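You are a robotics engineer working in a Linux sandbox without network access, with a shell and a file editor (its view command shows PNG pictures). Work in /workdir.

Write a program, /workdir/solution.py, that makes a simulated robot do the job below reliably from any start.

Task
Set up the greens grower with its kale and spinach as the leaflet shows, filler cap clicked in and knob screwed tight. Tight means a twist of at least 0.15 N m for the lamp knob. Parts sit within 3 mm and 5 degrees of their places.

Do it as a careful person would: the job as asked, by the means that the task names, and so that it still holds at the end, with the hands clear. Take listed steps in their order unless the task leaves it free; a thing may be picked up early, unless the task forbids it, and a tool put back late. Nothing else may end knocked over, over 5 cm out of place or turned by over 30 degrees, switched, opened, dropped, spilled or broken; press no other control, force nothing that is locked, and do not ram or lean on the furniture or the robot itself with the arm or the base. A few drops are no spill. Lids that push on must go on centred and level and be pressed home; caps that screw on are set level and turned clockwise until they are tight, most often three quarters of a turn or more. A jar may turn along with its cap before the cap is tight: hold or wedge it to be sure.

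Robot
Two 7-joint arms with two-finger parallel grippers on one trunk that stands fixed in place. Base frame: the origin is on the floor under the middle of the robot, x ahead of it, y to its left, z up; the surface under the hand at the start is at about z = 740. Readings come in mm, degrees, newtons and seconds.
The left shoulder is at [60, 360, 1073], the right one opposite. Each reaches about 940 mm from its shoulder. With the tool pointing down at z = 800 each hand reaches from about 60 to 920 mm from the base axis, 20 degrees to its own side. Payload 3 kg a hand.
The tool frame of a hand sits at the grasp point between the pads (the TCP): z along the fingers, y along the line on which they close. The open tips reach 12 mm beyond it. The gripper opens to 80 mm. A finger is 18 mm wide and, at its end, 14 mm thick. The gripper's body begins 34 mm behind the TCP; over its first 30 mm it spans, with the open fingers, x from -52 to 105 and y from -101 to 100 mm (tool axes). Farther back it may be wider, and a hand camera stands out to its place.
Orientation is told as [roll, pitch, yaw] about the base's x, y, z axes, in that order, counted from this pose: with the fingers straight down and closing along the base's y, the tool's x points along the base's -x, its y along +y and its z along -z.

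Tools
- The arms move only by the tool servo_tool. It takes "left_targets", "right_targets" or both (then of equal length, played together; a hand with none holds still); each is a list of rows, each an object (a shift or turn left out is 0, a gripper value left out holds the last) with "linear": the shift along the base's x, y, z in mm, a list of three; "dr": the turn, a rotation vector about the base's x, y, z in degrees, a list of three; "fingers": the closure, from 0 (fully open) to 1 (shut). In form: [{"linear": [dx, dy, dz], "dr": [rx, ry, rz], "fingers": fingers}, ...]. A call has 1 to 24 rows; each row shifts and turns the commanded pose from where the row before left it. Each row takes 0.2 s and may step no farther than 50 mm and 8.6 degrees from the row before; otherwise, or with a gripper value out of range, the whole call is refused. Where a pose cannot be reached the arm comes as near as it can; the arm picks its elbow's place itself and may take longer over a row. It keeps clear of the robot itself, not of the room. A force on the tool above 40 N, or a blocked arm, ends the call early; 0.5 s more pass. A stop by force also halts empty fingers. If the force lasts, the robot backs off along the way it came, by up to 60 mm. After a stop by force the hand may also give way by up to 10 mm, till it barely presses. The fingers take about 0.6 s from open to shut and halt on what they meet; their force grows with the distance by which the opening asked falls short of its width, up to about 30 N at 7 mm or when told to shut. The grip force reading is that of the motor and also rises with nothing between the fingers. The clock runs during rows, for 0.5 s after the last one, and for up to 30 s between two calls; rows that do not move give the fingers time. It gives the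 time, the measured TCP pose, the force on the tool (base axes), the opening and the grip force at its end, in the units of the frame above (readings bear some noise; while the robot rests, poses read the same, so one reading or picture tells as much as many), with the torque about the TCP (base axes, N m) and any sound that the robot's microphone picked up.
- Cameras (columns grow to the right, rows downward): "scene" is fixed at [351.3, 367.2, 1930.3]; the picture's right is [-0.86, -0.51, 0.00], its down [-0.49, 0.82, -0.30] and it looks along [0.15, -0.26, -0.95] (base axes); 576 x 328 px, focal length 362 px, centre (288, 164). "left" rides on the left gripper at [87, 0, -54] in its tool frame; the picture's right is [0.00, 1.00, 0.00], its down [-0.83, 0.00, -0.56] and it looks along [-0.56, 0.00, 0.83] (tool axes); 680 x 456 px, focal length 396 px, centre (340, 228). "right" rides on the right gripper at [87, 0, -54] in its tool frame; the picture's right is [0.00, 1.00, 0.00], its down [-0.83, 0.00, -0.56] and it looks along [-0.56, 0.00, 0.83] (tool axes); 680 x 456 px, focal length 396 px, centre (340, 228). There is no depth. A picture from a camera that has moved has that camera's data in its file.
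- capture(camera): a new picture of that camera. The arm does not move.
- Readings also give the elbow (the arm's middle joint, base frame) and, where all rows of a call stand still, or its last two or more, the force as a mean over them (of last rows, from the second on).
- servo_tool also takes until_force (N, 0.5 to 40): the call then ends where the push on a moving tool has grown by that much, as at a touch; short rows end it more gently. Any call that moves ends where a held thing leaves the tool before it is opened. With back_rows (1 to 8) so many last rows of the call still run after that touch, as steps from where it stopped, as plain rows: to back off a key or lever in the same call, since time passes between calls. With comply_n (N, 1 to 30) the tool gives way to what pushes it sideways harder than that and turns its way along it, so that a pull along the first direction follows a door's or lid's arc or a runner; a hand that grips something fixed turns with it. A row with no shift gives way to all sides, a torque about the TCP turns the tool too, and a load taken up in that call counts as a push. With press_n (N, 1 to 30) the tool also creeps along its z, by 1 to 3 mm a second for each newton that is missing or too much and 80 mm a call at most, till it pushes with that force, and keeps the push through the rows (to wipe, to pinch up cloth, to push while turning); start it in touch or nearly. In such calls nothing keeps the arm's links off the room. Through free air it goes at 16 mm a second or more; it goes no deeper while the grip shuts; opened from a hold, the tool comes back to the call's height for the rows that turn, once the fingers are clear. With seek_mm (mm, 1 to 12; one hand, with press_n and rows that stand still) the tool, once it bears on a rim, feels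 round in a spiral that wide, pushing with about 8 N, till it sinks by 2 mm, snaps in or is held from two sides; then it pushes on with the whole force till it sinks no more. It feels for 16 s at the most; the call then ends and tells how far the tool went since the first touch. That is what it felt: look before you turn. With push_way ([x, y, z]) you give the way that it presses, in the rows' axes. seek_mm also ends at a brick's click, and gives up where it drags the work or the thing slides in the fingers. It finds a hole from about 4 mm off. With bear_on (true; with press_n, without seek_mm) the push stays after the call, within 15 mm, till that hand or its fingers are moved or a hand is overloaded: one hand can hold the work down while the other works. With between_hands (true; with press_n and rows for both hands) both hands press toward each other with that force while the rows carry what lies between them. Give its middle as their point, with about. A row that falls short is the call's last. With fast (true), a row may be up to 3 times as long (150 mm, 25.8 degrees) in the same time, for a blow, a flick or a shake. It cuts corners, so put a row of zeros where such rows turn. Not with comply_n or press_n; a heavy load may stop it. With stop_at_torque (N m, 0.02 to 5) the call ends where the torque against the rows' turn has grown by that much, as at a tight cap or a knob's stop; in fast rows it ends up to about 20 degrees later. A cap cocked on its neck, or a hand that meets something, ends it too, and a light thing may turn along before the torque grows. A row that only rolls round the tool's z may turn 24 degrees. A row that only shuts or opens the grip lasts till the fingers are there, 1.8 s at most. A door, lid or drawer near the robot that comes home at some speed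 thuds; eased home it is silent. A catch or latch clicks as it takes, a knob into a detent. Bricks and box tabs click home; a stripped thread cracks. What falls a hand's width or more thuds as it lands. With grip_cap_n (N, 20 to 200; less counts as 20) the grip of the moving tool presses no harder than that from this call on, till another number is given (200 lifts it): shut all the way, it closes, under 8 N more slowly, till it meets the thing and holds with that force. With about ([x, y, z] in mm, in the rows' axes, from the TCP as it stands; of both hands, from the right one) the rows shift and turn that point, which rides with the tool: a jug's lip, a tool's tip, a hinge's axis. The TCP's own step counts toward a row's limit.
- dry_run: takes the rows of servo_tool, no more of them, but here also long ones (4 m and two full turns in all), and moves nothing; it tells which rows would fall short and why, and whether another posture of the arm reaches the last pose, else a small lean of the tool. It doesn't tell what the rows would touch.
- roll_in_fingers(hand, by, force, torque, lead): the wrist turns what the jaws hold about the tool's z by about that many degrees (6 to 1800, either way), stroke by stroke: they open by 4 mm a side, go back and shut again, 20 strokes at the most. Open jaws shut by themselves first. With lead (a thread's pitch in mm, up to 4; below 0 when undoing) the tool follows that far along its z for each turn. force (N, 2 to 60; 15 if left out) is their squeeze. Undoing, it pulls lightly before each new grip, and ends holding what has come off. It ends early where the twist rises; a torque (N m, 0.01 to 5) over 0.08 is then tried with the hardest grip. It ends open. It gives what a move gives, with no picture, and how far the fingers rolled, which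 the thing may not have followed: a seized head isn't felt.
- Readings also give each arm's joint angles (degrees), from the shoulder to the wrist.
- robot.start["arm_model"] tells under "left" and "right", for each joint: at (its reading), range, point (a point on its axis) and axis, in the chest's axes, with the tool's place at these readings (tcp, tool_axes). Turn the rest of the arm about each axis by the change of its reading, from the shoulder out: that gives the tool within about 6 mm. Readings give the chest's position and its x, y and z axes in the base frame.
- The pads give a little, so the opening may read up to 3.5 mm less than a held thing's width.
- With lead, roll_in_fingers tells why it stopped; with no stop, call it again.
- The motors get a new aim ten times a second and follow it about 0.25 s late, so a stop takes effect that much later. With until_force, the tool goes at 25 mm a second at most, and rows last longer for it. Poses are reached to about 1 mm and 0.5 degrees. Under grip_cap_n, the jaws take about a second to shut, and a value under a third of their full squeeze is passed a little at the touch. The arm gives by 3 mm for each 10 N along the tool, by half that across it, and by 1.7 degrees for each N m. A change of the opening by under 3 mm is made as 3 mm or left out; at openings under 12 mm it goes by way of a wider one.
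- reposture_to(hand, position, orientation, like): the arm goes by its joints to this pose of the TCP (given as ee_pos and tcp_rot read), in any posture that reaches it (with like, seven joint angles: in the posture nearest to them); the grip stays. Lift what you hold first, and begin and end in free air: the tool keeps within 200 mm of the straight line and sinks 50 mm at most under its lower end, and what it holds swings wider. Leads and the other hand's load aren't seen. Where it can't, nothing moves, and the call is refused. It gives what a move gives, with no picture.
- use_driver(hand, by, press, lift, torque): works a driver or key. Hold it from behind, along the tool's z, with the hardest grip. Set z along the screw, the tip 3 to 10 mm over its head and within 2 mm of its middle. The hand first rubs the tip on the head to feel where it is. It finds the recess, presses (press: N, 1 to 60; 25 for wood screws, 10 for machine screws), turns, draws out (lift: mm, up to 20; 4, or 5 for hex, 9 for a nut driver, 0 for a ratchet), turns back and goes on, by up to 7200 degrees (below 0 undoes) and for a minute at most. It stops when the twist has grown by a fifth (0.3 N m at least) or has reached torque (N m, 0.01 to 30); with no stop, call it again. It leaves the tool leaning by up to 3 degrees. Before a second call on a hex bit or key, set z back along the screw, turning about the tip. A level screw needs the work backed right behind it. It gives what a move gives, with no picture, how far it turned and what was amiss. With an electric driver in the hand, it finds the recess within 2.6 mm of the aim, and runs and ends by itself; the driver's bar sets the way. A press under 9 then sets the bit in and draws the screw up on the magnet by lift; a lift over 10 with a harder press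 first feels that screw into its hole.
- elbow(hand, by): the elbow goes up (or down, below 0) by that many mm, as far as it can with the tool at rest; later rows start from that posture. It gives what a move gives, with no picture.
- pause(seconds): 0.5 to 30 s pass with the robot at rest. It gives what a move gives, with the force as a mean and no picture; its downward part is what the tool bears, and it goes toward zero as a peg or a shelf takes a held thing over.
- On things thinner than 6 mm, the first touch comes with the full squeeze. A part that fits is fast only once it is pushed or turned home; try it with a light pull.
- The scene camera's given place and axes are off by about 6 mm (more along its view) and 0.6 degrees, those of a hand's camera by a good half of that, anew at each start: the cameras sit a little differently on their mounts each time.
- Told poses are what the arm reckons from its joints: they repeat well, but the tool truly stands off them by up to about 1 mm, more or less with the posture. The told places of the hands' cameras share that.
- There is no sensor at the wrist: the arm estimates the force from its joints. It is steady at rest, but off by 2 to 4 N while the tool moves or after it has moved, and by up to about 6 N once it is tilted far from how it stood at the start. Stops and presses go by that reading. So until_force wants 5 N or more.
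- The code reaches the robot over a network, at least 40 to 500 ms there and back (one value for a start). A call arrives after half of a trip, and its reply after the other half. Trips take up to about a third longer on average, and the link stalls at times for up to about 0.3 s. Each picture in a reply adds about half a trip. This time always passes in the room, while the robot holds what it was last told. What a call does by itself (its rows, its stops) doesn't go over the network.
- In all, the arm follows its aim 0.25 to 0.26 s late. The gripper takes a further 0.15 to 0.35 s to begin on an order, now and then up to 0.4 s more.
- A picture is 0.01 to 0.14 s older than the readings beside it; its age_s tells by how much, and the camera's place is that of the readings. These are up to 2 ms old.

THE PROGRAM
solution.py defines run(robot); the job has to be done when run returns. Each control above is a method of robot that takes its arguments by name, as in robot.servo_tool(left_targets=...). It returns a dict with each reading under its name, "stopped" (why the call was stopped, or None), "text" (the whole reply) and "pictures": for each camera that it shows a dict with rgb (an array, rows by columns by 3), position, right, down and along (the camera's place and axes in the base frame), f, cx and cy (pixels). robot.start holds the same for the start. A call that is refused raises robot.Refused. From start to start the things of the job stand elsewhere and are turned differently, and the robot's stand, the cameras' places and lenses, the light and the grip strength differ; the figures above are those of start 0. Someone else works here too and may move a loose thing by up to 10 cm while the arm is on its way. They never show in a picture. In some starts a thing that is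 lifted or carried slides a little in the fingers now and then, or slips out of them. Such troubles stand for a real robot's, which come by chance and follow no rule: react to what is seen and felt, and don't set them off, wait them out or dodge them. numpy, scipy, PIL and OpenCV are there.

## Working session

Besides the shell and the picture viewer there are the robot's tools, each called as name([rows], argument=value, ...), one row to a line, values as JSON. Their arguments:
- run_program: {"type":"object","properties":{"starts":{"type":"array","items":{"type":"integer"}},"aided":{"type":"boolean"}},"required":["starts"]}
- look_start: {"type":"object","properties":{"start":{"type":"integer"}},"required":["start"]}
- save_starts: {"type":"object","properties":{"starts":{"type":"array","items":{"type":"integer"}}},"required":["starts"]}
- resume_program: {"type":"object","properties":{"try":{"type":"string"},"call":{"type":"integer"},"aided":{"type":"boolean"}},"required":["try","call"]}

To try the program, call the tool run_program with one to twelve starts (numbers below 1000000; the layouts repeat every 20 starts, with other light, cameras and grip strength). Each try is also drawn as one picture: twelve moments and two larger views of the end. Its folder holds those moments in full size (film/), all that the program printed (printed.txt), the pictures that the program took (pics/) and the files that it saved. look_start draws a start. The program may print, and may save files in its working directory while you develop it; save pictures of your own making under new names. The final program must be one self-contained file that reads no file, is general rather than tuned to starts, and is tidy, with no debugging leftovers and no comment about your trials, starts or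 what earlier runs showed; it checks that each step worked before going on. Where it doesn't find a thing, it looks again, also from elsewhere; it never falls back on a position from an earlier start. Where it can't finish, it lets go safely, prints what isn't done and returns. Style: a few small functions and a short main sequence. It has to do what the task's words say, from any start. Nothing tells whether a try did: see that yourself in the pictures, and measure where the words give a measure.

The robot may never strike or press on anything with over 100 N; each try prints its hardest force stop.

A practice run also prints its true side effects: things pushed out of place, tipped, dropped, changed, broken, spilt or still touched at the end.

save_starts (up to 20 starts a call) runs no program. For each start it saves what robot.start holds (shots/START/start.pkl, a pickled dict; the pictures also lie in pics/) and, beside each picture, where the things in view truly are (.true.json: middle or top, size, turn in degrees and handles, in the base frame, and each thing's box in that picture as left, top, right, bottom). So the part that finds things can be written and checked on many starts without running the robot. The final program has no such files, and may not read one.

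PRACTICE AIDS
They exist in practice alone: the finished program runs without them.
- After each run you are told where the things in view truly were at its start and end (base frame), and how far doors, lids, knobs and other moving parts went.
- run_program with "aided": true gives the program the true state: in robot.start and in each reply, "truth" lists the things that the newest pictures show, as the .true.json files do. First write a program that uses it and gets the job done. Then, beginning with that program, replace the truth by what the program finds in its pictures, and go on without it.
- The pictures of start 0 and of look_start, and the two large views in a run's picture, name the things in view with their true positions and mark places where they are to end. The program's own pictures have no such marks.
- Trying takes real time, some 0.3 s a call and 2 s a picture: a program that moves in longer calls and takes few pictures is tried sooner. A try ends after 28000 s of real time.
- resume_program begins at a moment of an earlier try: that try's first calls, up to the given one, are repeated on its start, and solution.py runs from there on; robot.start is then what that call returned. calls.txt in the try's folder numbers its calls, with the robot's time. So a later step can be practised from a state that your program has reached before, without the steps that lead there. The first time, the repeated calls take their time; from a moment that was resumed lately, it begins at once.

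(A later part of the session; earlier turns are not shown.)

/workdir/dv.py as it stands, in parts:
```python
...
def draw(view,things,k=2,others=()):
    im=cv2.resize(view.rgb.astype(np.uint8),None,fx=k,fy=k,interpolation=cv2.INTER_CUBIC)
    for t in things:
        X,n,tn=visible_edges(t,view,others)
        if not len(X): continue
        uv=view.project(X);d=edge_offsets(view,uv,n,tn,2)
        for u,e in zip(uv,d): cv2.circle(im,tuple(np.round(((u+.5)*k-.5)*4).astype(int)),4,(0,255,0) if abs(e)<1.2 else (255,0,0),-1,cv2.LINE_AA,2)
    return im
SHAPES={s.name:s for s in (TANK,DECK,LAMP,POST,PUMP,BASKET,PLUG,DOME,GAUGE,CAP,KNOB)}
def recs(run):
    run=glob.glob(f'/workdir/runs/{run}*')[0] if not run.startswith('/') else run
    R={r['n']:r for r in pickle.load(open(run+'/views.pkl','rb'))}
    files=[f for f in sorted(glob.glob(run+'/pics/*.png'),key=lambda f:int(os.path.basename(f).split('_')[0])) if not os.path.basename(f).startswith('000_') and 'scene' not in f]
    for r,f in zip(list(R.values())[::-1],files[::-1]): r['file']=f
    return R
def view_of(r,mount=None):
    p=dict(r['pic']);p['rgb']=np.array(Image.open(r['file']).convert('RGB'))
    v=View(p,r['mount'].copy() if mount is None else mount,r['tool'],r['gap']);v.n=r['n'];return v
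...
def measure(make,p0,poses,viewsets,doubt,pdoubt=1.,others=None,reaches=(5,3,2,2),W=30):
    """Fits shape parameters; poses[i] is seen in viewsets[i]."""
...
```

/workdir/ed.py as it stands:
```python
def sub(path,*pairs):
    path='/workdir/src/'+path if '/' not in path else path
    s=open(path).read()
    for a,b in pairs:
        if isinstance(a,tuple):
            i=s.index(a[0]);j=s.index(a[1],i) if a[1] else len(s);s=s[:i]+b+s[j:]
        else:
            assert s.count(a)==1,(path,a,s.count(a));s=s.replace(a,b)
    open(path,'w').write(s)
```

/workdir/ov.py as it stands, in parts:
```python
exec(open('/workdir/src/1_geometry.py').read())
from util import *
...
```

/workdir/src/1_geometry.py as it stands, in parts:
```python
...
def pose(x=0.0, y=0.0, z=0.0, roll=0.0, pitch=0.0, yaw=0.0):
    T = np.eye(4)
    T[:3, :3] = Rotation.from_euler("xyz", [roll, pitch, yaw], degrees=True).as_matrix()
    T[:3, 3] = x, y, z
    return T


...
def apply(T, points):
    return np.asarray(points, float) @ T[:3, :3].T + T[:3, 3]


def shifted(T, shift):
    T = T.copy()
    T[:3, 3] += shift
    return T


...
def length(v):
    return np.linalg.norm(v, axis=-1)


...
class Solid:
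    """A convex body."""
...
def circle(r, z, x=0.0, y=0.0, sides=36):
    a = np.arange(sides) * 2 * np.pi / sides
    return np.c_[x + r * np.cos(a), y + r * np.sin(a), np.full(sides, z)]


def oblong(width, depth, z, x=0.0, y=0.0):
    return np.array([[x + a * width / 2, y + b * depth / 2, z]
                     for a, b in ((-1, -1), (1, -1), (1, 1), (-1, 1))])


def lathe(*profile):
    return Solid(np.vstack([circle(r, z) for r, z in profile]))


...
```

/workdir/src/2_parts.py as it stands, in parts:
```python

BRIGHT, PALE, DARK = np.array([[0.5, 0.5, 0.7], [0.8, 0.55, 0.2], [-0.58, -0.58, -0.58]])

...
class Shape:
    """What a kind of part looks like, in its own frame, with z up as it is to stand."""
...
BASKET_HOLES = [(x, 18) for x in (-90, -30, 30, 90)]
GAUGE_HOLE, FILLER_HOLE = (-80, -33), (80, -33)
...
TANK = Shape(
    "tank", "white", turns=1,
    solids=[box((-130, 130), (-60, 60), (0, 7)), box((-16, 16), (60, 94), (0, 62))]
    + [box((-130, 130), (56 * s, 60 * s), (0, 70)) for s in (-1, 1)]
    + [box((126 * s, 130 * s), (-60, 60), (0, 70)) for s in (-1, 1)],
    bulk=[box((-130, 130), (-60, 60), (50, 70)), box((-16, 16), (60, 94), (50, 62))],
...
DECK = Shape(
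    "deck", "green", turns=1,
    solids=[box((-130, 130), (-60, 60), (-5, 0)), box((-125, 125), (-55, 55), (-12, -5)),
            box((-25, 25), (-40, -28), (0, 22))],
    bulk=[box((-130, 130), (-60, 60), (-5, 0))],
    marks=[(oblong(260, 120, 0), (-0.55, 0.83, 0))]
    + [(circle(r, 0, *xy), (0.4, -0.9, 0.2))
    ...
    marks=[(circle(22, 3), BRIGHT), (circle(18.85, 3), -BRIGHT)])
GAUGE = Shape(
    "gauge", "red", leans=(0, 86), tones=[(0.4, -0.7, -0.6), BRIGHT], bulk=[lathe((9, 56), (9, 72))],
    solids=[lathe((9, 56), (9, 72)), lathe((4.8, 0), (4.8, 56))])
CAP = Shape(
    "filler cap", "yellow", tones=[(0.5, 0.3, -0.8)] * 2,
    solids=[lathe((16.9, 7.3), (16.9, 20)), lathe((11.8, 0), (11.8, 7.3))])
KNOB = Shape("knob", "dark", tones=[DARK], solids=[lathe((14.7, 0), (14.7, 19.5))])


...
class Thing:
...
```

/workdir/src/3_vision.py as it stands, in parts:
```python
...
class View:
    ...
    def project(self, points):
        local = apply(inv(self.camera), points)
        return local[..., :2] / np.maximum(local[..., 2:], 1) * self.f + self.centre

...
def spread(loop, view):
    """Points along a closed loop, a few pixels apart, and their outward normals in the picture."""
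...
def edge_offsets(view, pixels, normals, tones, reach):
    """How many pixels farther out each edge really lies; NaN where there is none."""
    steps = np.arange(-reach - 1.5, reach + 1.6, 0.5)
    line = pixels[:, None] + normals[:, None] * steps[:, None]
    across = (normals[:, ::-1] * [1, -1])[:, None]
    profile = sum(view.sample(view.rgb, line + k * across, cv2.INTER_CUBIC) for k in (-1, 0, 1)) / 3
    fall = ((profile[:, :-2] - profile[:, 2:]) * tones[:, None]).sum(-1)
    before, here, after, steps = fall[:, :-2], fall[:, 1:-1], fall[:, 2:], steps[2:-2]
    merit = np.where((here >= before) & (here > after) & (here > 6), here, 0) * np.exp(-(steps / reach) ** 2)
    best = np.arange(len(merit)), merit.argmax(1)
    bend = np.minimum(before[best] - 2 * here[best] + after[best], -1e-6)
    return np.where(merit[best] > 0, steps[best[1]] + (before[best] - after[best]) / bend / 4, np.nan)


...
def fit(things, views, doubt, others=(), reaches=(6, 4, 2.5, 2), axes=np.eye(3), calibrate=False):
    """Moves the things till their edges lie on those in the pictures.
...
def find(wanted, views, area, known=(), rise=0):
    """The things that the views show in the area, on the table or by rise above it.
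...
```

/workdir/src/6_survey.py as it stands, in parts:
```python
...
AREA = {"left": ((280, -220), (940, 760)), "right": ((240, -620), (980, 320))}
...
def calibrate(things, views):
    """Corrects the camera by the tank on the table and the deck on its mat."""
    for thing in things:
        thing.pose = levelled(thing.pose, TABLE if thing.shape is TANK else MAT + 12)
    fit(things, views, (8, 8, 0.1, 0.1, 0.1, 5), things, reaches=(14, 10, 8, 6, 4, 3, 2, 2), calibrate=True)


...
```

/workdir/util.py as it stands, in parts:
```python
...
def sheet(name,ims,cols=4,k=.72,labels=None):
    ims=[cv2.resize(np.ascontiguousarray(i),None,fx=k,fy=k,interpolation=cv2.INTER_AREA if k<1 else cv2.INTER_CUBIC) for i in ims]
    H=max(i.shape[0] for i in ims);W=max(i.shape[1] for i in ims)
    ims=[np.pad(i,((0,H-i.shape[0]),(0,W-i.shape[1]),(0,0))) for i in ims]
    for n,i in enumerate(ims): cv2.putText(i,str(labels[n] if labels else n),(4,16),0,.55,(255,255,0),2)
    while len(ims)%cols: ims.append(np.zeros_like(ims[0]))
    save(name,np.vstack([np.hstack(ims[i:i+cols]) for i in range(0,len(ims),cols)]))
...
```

View /workdir/v/a.png

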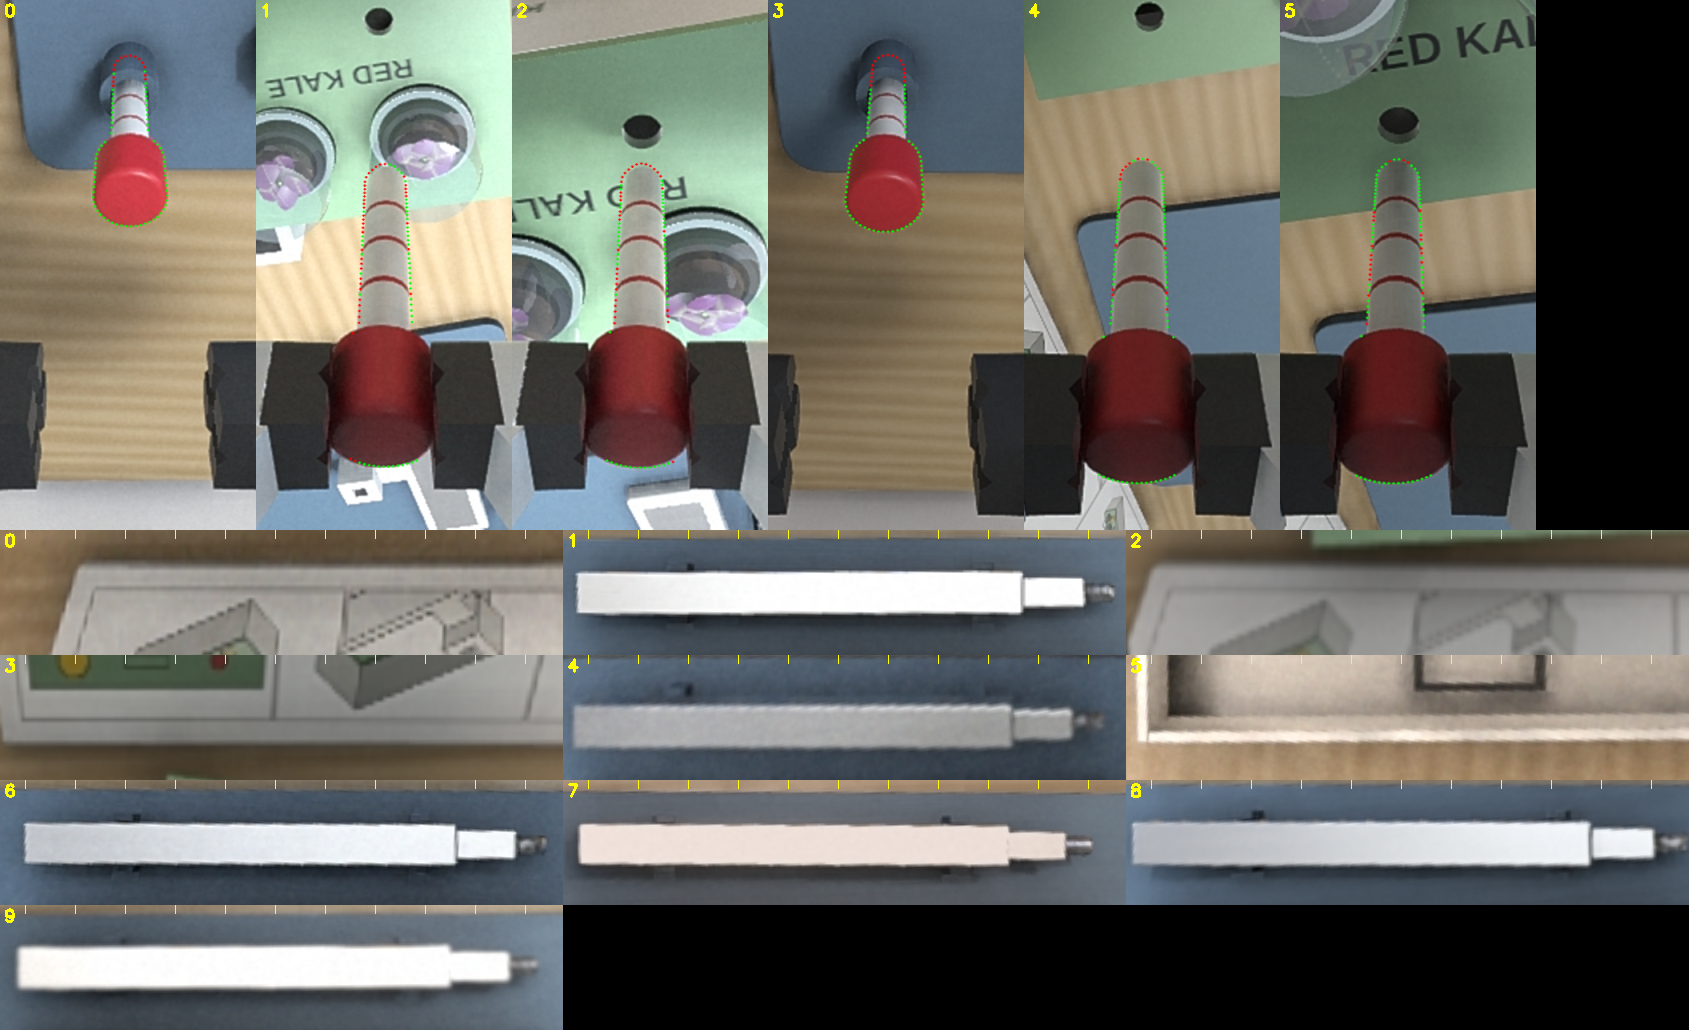

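```bash
cd /workdir; cat > m8.py <<'E'
from dv import *
R=recs('012_start44');R2=recs('012_start41')
def mk(a,b,w): return Shape('c','red',tones=[(0.4,-0.7,-0.6),(0.1,-0.3,0.95)],solids=[lathe((8.3,56),(8.8,56.5),(8.8,71.5),(8.3,72)),lathe((3.5,0),(5,3),(5,56))],
  marks=[(circle(5,a+k*b+s*w),s*np.array([.3,.7,.65])) for k in range(3) for s in (-1,1)])
P=[];V=[]
for RR in (R,R2):
    for n,r in RR.items():
        f=[f for f in r['fits'] if f['name']=='gauge']
        if f and n not in (354,) and len(P)<6: P.append(f[0]['before']);V.append([view_of(r)])
for a,b in ((14,12),(13,13),(15,12)):
    p,P2=measure(mk,(a,b,.7),P,V,(1,1,.3,.4,.4,.2),np.array([2,1,.3]),reaches=(6,4,3,2,2))
    out=[]
    for T,v in zip(P2,V): t=Thing(mk(*p),T);fit([t],v,(1,1,.3,.4,.4,.2));out.append(round(t.support,2))
    print(out)
import copy
def variant(k):
    d=copy.copy(DECK)
    if k>=1: d.tones=[(-0.55,0.83,0)];d.marks=DECK.marks[1:]
    if k==2: d.tones=[(-0.6,0.75,-0.25)]
    if k==3: d.tones=[(-0.65,0.75,-0.1)]
    return d
for k in range(4):
    S=[];D=[]
    for RR,last in ((R,999),(R2,300)):
        for n,r in RR.items():
            f=[f for f in r['fits'] if f['name']=='deck']
            if f and n<last:
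                f=f[0];t=Thing(variant(k),f['after']);fit([t],[view_of(r)],f['doubt'],[Thing(SHAPES[a],b) for a,b in f['others']],reaches=(8,5,3,2),axes=f['axes']);S.append(t.support);D.append(length((t.pose-f['after'])[:3,3]))
    S=np.array(S);print(k,len(S),np.percentile(S,[0,5,10,25,50]).round(2),S[:5].round(2),np.median(D).round(2))
E
python3 m8.py 2>&1 | cut -c1-200
```

```text
params [17.37 12.02  0.68] med res 0.23 971
[np.float64(0.78), np.float64(0.76), np.float64(0.78), np.float64(0.8), np.float64(0.87), np.float64(0.83)]
params [17.32 12.04  0.68] med res 0.23 972
[np.float64(0.77), np.float64(0.76), np.float64(0.79), np.float64(0.81), np.float64(0.88), np.float64(0.84)]
params [17.38 12.02  0.68] med res 0.23 971
[np.float64(0.78), np.float64(0.76), np.float64(0.78), np.float64(0.81), np.float64(0.89), np.float64(0.83)]
0 76 [0.26 0.5  0.57 0.62 0.8 ] [0.99 0.38 0.72 0.78 0.87] 0.12
1 76 [0.26 0.46 0.49 0.56 0.78] [0.99 0.4  0.72 0.78 0.88] 0.19
2 76 [0.26 0.73 0.78 0.82 0.88] [0.86 0.37 0.71 0.79 0.93] 0.12
3 76 [0.26 0.37 0.39 0.65 0.85] [0.92 0.38 0.72 0.83 0.94] 0.15
```

```bash
cd /workdir; cat > m9.py <<'E'
from dv import *
R=recs('012_start44')
ims=[]
for n,c in ((384,(120,100,260,200)),(368,(180,140,320,240)),(64,None),(71,None)):
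    v=view_of(R[n]);f=[f for f in R[n]['fits'] if f['name']=='deck'][0]
    if c is None:
        ims.append(cv2.resize(draw(v,[Thing(DECK,f['after'])],1,[]),(840,600)));continue
    im=cv2.resize(v.rgb.astype(np.uint8),None,fx=6,fy=6,interpolation=cv2.INTER_CUBIC)
    for z,col in ((0,(255,0,0)),(-5,(0,0,255))):
        X,_=spread(apply(f['after'],oblong(260,120,z)),v)
        for u in v.project(X): cv2.circle(im,tuple(((u+.5)*6-.5).astype(int)),1,col,-1)
    ims.append(im[c[1]*6:c[3]*6,c[0]*6:c[2]*6])
sheet('a',ims,2,1)
E
python3 m9.py
```

```text
(no output)
```

View /workdir/v/a.png

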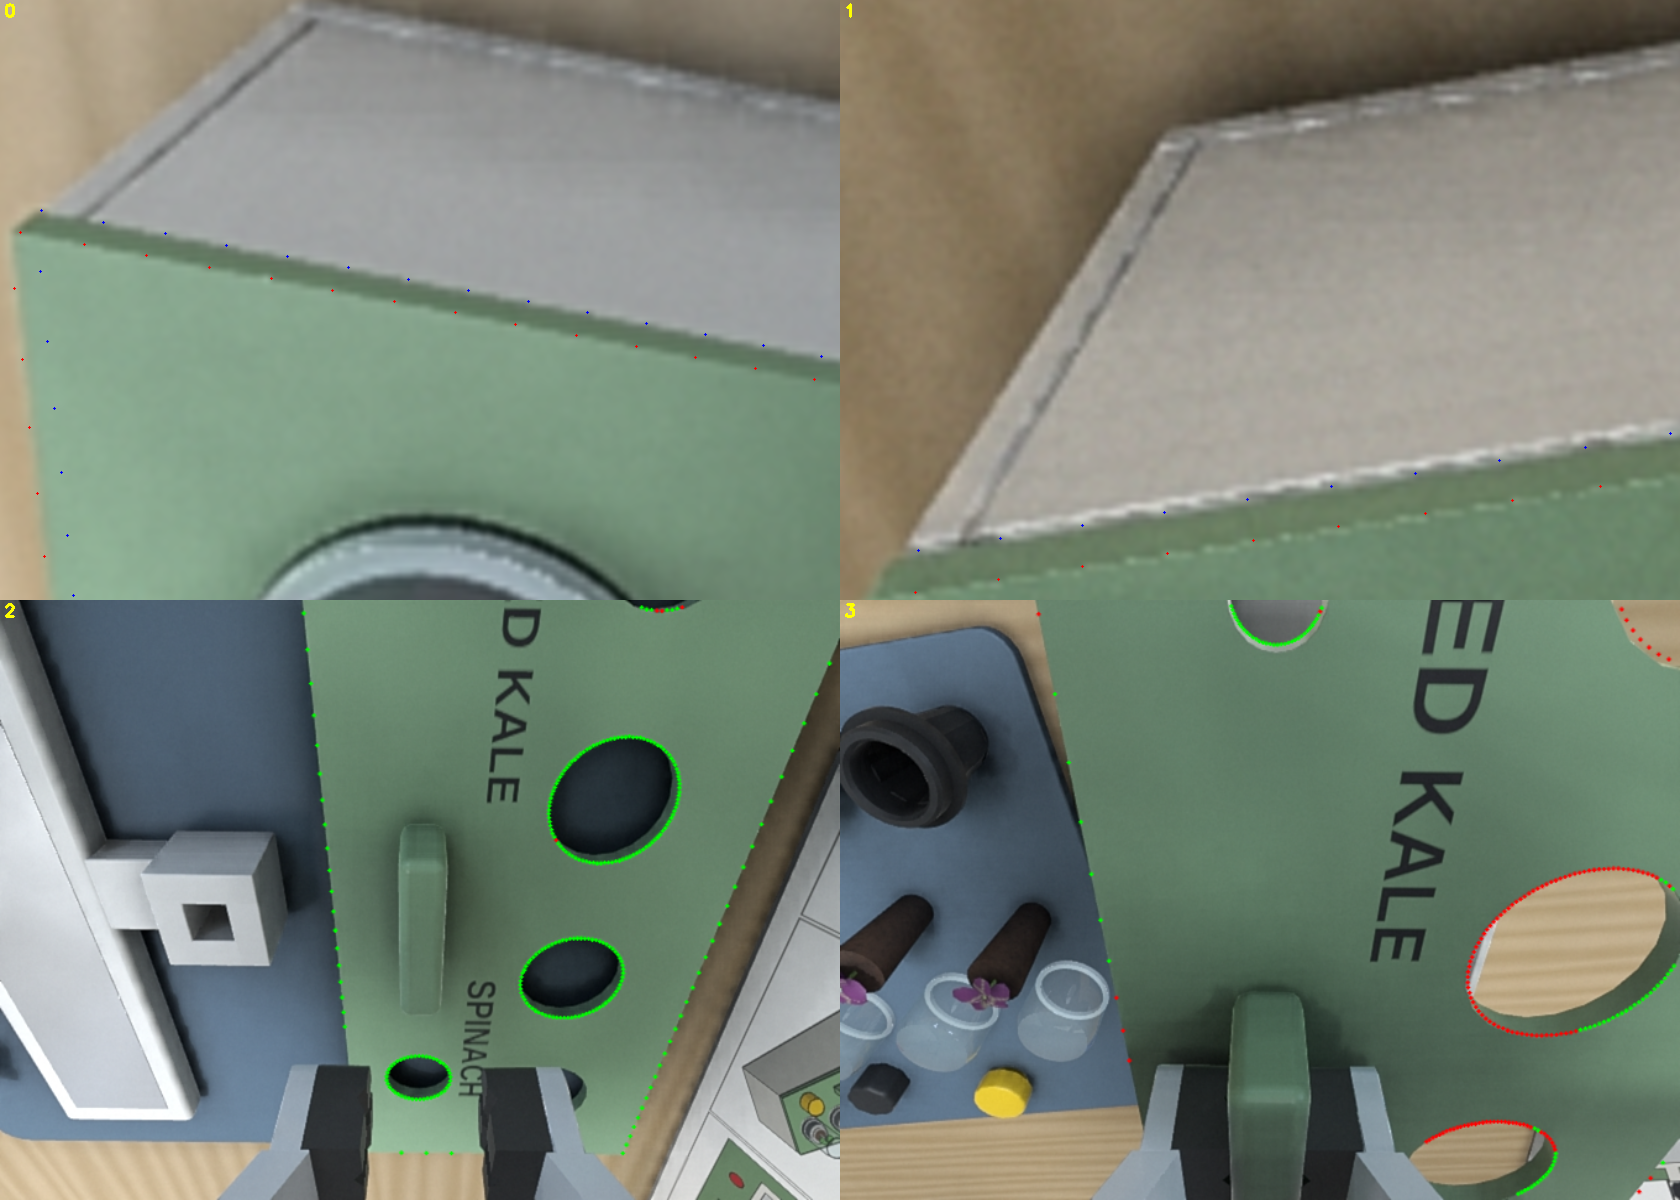

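```bash
cd /workdir; python3 - <<'E'
from ed import sub
sub('3_vision.py',("    fall = ((profile[:, :-2] - profile[:, 2:]) * tones[:, None]).sum(-1)\n",
"    change = profile[:, :-2] - profile[:, 2:]\n    fall = np.where(tones.any(1)[:, None], (change * tones[:, None]).sum(-1), length(change) / 2)\n"))
E
cat > m8.py <<'E'
from dv import *
import copy
R=recs('012_start44');R2=recs('012_start41')
ANY=(0,0,0)
def variant(k):
    d=copy.copy(DECK);holes=DECK.marks[1:];anyh=[(l,ANY) for l,_ in holes]
    if k==1: d.tones=[(-0.6,0.75,-0.25)];d.marks=holes
    if k==2: d.tones=[ANY];d.marks=anyh
    if k==3: d.tones=[(-0.6,0.75,-0.25)];d.marks=anyh
    if k==4: d.tones=[(-0.5,0.8,-0.3)];d.marks=anyh
    if k==5: d.tones=[(-0.5,0.8,-0.3)];d.marks=anyh+[(DECK.marks[0][0],ANY)]
    return d
data=[]
for RR,last in ((R,999),(R2,300)):
    for n,r in RR.items():
        f=[f for f in r['fits'] if f['name']=='deck']
        if f and n<last and (n%2 or n<100 or n>380): data.append((n,f[0],view_of(r)))
rng=np.random.default_rng(0);off=rng.normal(0,2,(3,2))
for k in range(6):
    S=[];D=[];P=[]
    for n,f,v in data:
        ps=[]
        for o in off:
            t=Thing(variant(k),shifted(f['after'],[*o,0]));fit([t],[v],(3,3,.5,.1,.1,1.5),[Thing(SHAPES[a],b) for a,b in f['others']],reaches=(12,8,5,3,2));S.append(t.support);ps.append(t.pose[:2,3])
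        D.append(np.ptp(ps,axis=0).max());P.append(np.median(ps,0))
    P=np.array(P);sel=[i for i,(n,f,v) in enumerate(data) if 85<n and i<[d[0] for d in data].index(max(d[0] for d in data))]
    print(k,len(S),'sup',np.percentile(S,[0,5,10,25,50]).round(2),'spread',np.percentile(D,[50,75,90,100]).round(2),'scatter',P[sel].std(0).round(2))
E
python3 m8.py 2>&1 | cut -c1-200
```

```text
0 162 sup [0.26 0.43 0.56 0.6  0.71] spread [0.05 0.07 0.12 0.27] scatter [1.07 1.65]
1 162 sup [0.26 0.46 0.78 0.81 0.87] spread [0.04 0.06 0.09 0.2 ] scatter [0.72 1.4 ]
2 162 sup [0.5  0.6  0.78 0.81 0.94] spread [0.05 0.06 0.12 2.86] scatter [1.01 1.53]
3 162 sup [0.49 0.78 0.78 0.82 0.89] spread [0.04 0.06 0.09 0.24] scatter [0.72 1.41]
4 162 sup [0.43 0.5  0.51 0.58 0.78] spread [0.05 0.06 0.11 0.3 ] scatter [0.73 1.44]
5 162 sup [0.44 0.48 0.48 0.61 0.8 ] spread [0.05 0.08 0.17 1.19] scatter [0.78 2.05]
```

```bash
cd /workdir; cat t3.py | head -50; cp -r src /tmp/src_old; python3 - <<'E'
from ed import sub
sub('1_geometry.py',("BRIGHT, PALE, DARK = np.array([[0.5, 0.5, 0.7], [0.8, 0.55, 0.2], [-0.58, -0.58, -0.58]])",
"BRIGHT, PALE, DARK, ANY = np.array([[0.5, 0.5, 0.7], [0.8, 0.55, 0.2], [-0.58, -0.58, -0.58], [0, 0, 0]])"))
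sub('2_parts.py',
('''    "deck", "green", turns=1,
''','''    "deck", "green", turns=1, tones=[(-0.6, 0.75, -0.25)],
'''),
(('''    marks=[(oblong(260, 120, 0), (-0.55''','LAMP = '),'''    marks=[(circle(r, 0, *xy), ANY)
           for r, xy in [(17.1, xy) for xy in BASKET_HOLES] + [(5.4, GAUGE_HOLE), (12.7, FILLER_HOLE)]])
'''),
(('GAUGE = Shape(','KNOB = '),'''GAUGE = Shape(
    "gauge", "red", leans=(0, 86), tones=[(0.4, -0.7, -0.6), (0.1, -0.3, 0.95)], bulk=[lathe((9, 56), (9, 72))],
    solids=[lathe((8.3, 56), (8.8, 56.5), (8.8, 71.5), (8.3, 72)), lathe((3.5, 0), (5, 3), (5, 56))],
    marks=[(circle(5, z + 0.7 * side), side * BRIGHT) for z in (17.4, 29.4, 41.4) for side in (-1, 1)])
CAP = Shape(
    "filler cap", "yellow", tones=[(0.5, 0.3, -0.8)] * 2,
    solids=[lathe((16.9, 7.3), (16.9, 18.8), (16, 19.7)), lathe((10, 0), (11.8, 7.3))])
'''))
E
cat > t4.py <<'E'
from dv import *
import copy,sys
OLD=copy.copy(DECK);
old=dict(tones=(),marks=[(oblong(260,120,0),(-0.55,0.83,0))]+[(l,(0.4,-0.9,0.2)) for l,_ in DECK.marks]);new=dict(tones=DECK.tones,marks=DECK.marks)
for run in ('012_start41','012_start43','012_start44'):
    R=recs(run)
    for k,d in (('old',old),('new',new)):
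        DECK.__dict__.update(d);mount=np.zeros(6)
        V=[view_of(r,mount) for n,r in R.items() if r['side']=='left'][:8]
        for _ in range(2): f=find({TANK:1,DECK:1},V[:5],AREA['left']);calibrate(f,V[:5])
        calibrate(f,V)
        print(run,k,mount.round(2),[(t.pose[:2,3].round(1).tolist(),round(t.support,2)) for t in f])
E
python3 t4.py
```

```text
from dv import *
import sys
ims=[]
for s in map(int,sys.argv[1:]):
    class Rb: start=load(s%20)
    sc=Scene();L,Rr=Hand(Rb,'left',sc),Hand(Rb,'right',sc);V=mkviews(s,'left');t0=time.time()
    for _ in range(2):
        F=find({TANK:1,DECK:1},V,AREA['left']);calibrate(F,V)
    if len(F)<2: print(s,'MISS');continue
    tank,deck=sorted(F,key=lambda t:t.shape is DECK);sc.grower=[tank];sc.loose=[deck];sc.chart(V)
    sc.loose+=find({LAMP:1,POST:1},V,AREA['left'],sc.things);sc.chart(V);sc.wood|=(MAP[...,0]>290)&(MAP[...,0]<460)&(abs(MAP[...,1]-100)<400)
    g=next(better_spots(sc,(L,Rr)),None);ok=g is None
    tr=truth(s%20);e=[(round(length(t.pose[:2,3]-apply(pose(*x['centre'],yaw=x['yaw']),[0,-18*(t is tank),0])[:2])),round((heading(t.pose[:3,0])-x['yaw']+180)%360-180)) for t,x in((tank,tr[0]),(deck,[x for x in tr if 'deck' in x['name']][0]))]
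    print(s,'%.0fs'%(time.time()-t0),e,[(t.shape.name[0],*(inv(deck.pose)@t.pose)[:2,3].round().tolist()) for t in sc.loose[1:]],strain(sc,(L,Rr),[tank.pose]).round(),'' if ok else ((g-tank.pose)[:2,3].round(),turn_between(tank.pose,g)[2].round(),strain(sc,(L,Rr),[g]).round()),flush=True)
    im=np.zeros((*MAP_CELLS,3),np.uint8);im[sc.wood]=(190,165,130);im[sc.mat]=(80,100,140);im[sc.leaflet]=255;im[heights(sc.things)>0]=(0,160,0)
    if g is not None and not ok: im[heights([Thing(TANK,g)])>790]=(255,0,0)
    ims.append(im[::-1,::-1][30:480,0:650])
sheet('a%s'%sys.argv[1],ims,5,.58,sys.argv[1:])
012_start41 old [ 2.37 -0.02 -3.01  0.02  0.43  0.04] [([570.1, 24.9], np.float64(0.97)), ([678.3, 341.1], np.float64(0.69))]
012_start41 new [ 2.31 -0.03 -3.03  0.02  0.44  0.04] [([570.1, 24.9], np.float64(0.97)), ([678.3, 341.1], np.float64(1.0))]
012_start43 old [-2.78  1.08 -1.2  -0.11 -0.07 -0.12] [([802.7, 113.9], np.float64(0.95)), ([784.7, 418.7], np.float64(0.68))]
012_start43 new [-2.79  1.06 -1.19 -0.11 -0.07 -0.12] [([802.7, 113.9], np.float64(0.95)), ([784.7, 418.6], np.float64(0.99))]
012_start44 old [-1.81  0.29  5.67  0.12  0.12 -0.62] [([582.9, 35.4], np.float64(0.95)), ([735.2, 404.1], np.float64(0.69))]
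012_start44 new [-1.76  0.23  5.73  0.11  0.12 -0.63] [([582.9, 35.4], np.float64(0.95)), ([735.1, 404.1], np.float64(1.0))]Traceback (most recent call last):
  File "<stdin>", line 2, in <module>
  File "/workdir/ed.py", line 8, in sub
    assert s.count(a)==1,(path,a,s.count(a));s=s.replace(a,b)
           ^^^^^^^^^^^^^
AssertionError: ('/workdir/src/1_geometry.py', 'BRIGHT, PALE, DARK = np.array([[0.5, 0.5, 0.7], [0.8, 0.55, 0.2], [-0.58, -0.58, -0.58]])', 0)
```

```bash
cd /workdir; python3 - <<'E'
from ed import sub
sub('2_parts.py',("BRIGHT, PALE, DARK = np.array([[0.5, 0.5, 0.7], [0.8, 0.55, 0.2], [-0.58, -0.58, -0.58]])",
"BRIGHT, PALE, DARK, ANY = np.array([[0.5, 0.5, 0.7], [0.8, 0.55, 0.2], [-0.58, -0.58, -0.58], [0, 0, 0]])"),
('''    "deck", "green", turns=1,
''','''    "deck", "green", turns=1, tones=[(-0.6, 0.75, -0.25)],
'''),
(('''    marks=[(oblong(260, 120, 0), (-0.55''','LAMP = '),'''    marks=[(circle(r, 0, *xy), ANY)
           for r, xy in [(17.1, xy) for xy in BASKET_HOLES] + [(5.4, GAUGE_HOLE), (12.7, FILLER_HOLE)]])
'''),
(('GAUGE = Shape(','KNOB = '),'''GAUGE = Shape(
    "gauge", "red", leans=(0, 86), tones=[(0.4, -0.7, -0.6), (0.1, -0.3, 0.95)], bulk=[lathe((9, 56), (9, 72))],
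    solids=[lathe((8.3, 56), (8.8, 56.5), (8.8, 71.5), (8.3, 72)), lathe((3.5, 0), (5, 3), (5, 56))],
    marks=[(circle(5, z + 0.7 * side), side * BRIGHT) for z in (17.4, 29.4, 41.4) for side in (-1, 1)])
CAP = Shape(
    "filler cap", "yellow", tones=[(0.5, 0.3, -0.8)] * 2,
    solids=[lathe((16.9, 7.3), (16.9, 18.8), (16, 19.7)), lathe((10, 0), (11.8, 7.3))])
'''))
E
python3 t4.py | sed 's/np.float64//g'
```

```text
012_start41 old [ 2.31 -0.03 -3.03  0.02  0.44  0.04] [([570.1, 24.9], (0.97)), ([678.3, 341.1], (1.0))]
012_start41 new [ 2.4  -0.02 -3.02  0.03  0.43  0.04] [([570.1, 24.9], (0.97)), ([678.5, 341.2], (0.69))]
012_start43 old [-2.79  1.06 -1.19 -0.11 -0.07 -0.12] [([802.7, 113.9], (0.95)), ([784.7, 418.6], (0.99))]
012_start43 new [-2.79  1.13 -1.26 -0.1  -0.07 -0.12] [([802.7, 113.9], (0.95)), ([784.9, 418.8], (0.68))]
012_start44 old [-1.76  0.23  5.73  0.11  0.12 -0.63] [([582.9, 35.4], (0.95)), ([735.1, 404.1], (1.0))]
012_start44 new [-1.93  0.36  5.46  0.13  0.15 -0.6 ] [([582.8, 35.4], (0.95)), ([735.4, 404.2], (0.67))]
```

```bash
cd /workdir; cat > m8.py <<'E'
from dv import *
import copy
R=recs('012_start44');R2=recs('012_start41')
def plate(t,c): return Solid(np.vstack([oblong(260,120,-t),oblong(260,120,-c),oblong(260-2*c,120-2*c,0)]))
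def variant(k):
    d=copy.copy(DECK);holes=DECK.marks;d.solids=list(DECK.solids);old=(-0.55,0.83,0)
    if k==1: d.tones=();d.marks=holes+[(oblong(260,120,0),old)]
    if k==2: d.marks=holes+[(oblong(260,120,0),old)]
    if k==3: d.tones=[(-0.45,0.8,-0.45)]
    if k==4: d.tones=[(-0.5,0.75,-0.4)];d.solids[0]=plate(4.5,.5)
    if k==5: d.tones=[ANY];d.solids[0]=plate(4.5,.5)
    if k==6: d.tones=[ANY];d.solids[0]=plate(4.5,.5);d.marks=holes+[(oblong(259.4,119.4,0),old)]
    return d
data=[]
for RR,last in ((R,999),(R2,300)):
    for n,r in RR.items():
        f=[f for f in r['fits'] if f['name']=='deck']
        if f and 85<n<last and (n%3==0 or n>380): data.append((n,f[0],view_of(r)))
loose=[]
for run,RR in (('44',R),('41',R2)):
    m=[r for r in RR.values() if r['side']=='left'];V=[view_of(r,m[-1 if run=='44' else 10]['mount']) for r in m[:5]];loose.append((find({DECK:1},V,AREA['left'])[0],V))
rng=np.random.default_rng(0);off=rng.normal(0,2,(2,2))
for k in range(7):
    S=[];D=[];P=[]
    for n,f,v in data:
        ps=[]
        for o in off:
            t=Thing(variant(k),shifted(f['after'],[*o,0]));fit([t],[v],(3,3,.5,.1,.1,1.5),[Thing(SHAPES[a],b) for a,b in f['others']],reaches=(12,8,5,3,2));S.append(t.support);ps.append(t.pose[:2,3])
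        D.append(np.ptp(ps,axis=0).max());P.append(np.median(ps,0))
    P=np.array(P);sel=range([d[0] for d in data].index(max(d[0] for d in data))+1);L=[]
    for t0,V in loose: t=Thing(variant(k),t0.pose);fit([t],V,(3,3,.5,.1,.1,1.5));L.append(round(float(t.support),2))
    print(k,len(S),'sup',np.percentile(S,[0,10,25,50]).round(2),'spread',np.percentile(D,[50,90,100]).round(2),'scatter',P[sel].std(0).round(2),L)
E
python3 m8.py 2>&1 | cut -c1-200
```

```text
0 90 sup [0.78 0.79 0.82 0.9 ] spread [0.03 0.03 0.06] scatter [0.69 1.36] [0.66, 0.68]
1 90 sup [0.52 0.57 0.61 0.74] spread [0.03 0.04 0.06] scatter [1.02 1.53] [1.0, 1.0]
2 90 sup [0.65 0.7  0.71 0.81] spread [0.03 0.04 0.08] scatter [0.68 1.38] [0.76, 0.77]
3 90 sup [0.54 0.73 0.78 0.88] spread [0.03 0.04 0.06] scatter [0.7  1.35] [0.65, 0.68]
4 90 sup [0.54 0.76 0.79 0.82] spread [0.03 0.04 0.09] scatter [0.66 1.37] [0.58, 0.6]
5 90 sup [0.75 0.79 0.81 0.94] spread [0.03 0.05 2.84] scatter [0.91 1.43] [0.93, 0.98]
6 90 sup [0.63 0.68 0.73 0.8 ] spread [0.03 0.06 0.09] scatter [0.98 1.52] [0.94, 0.98]
```

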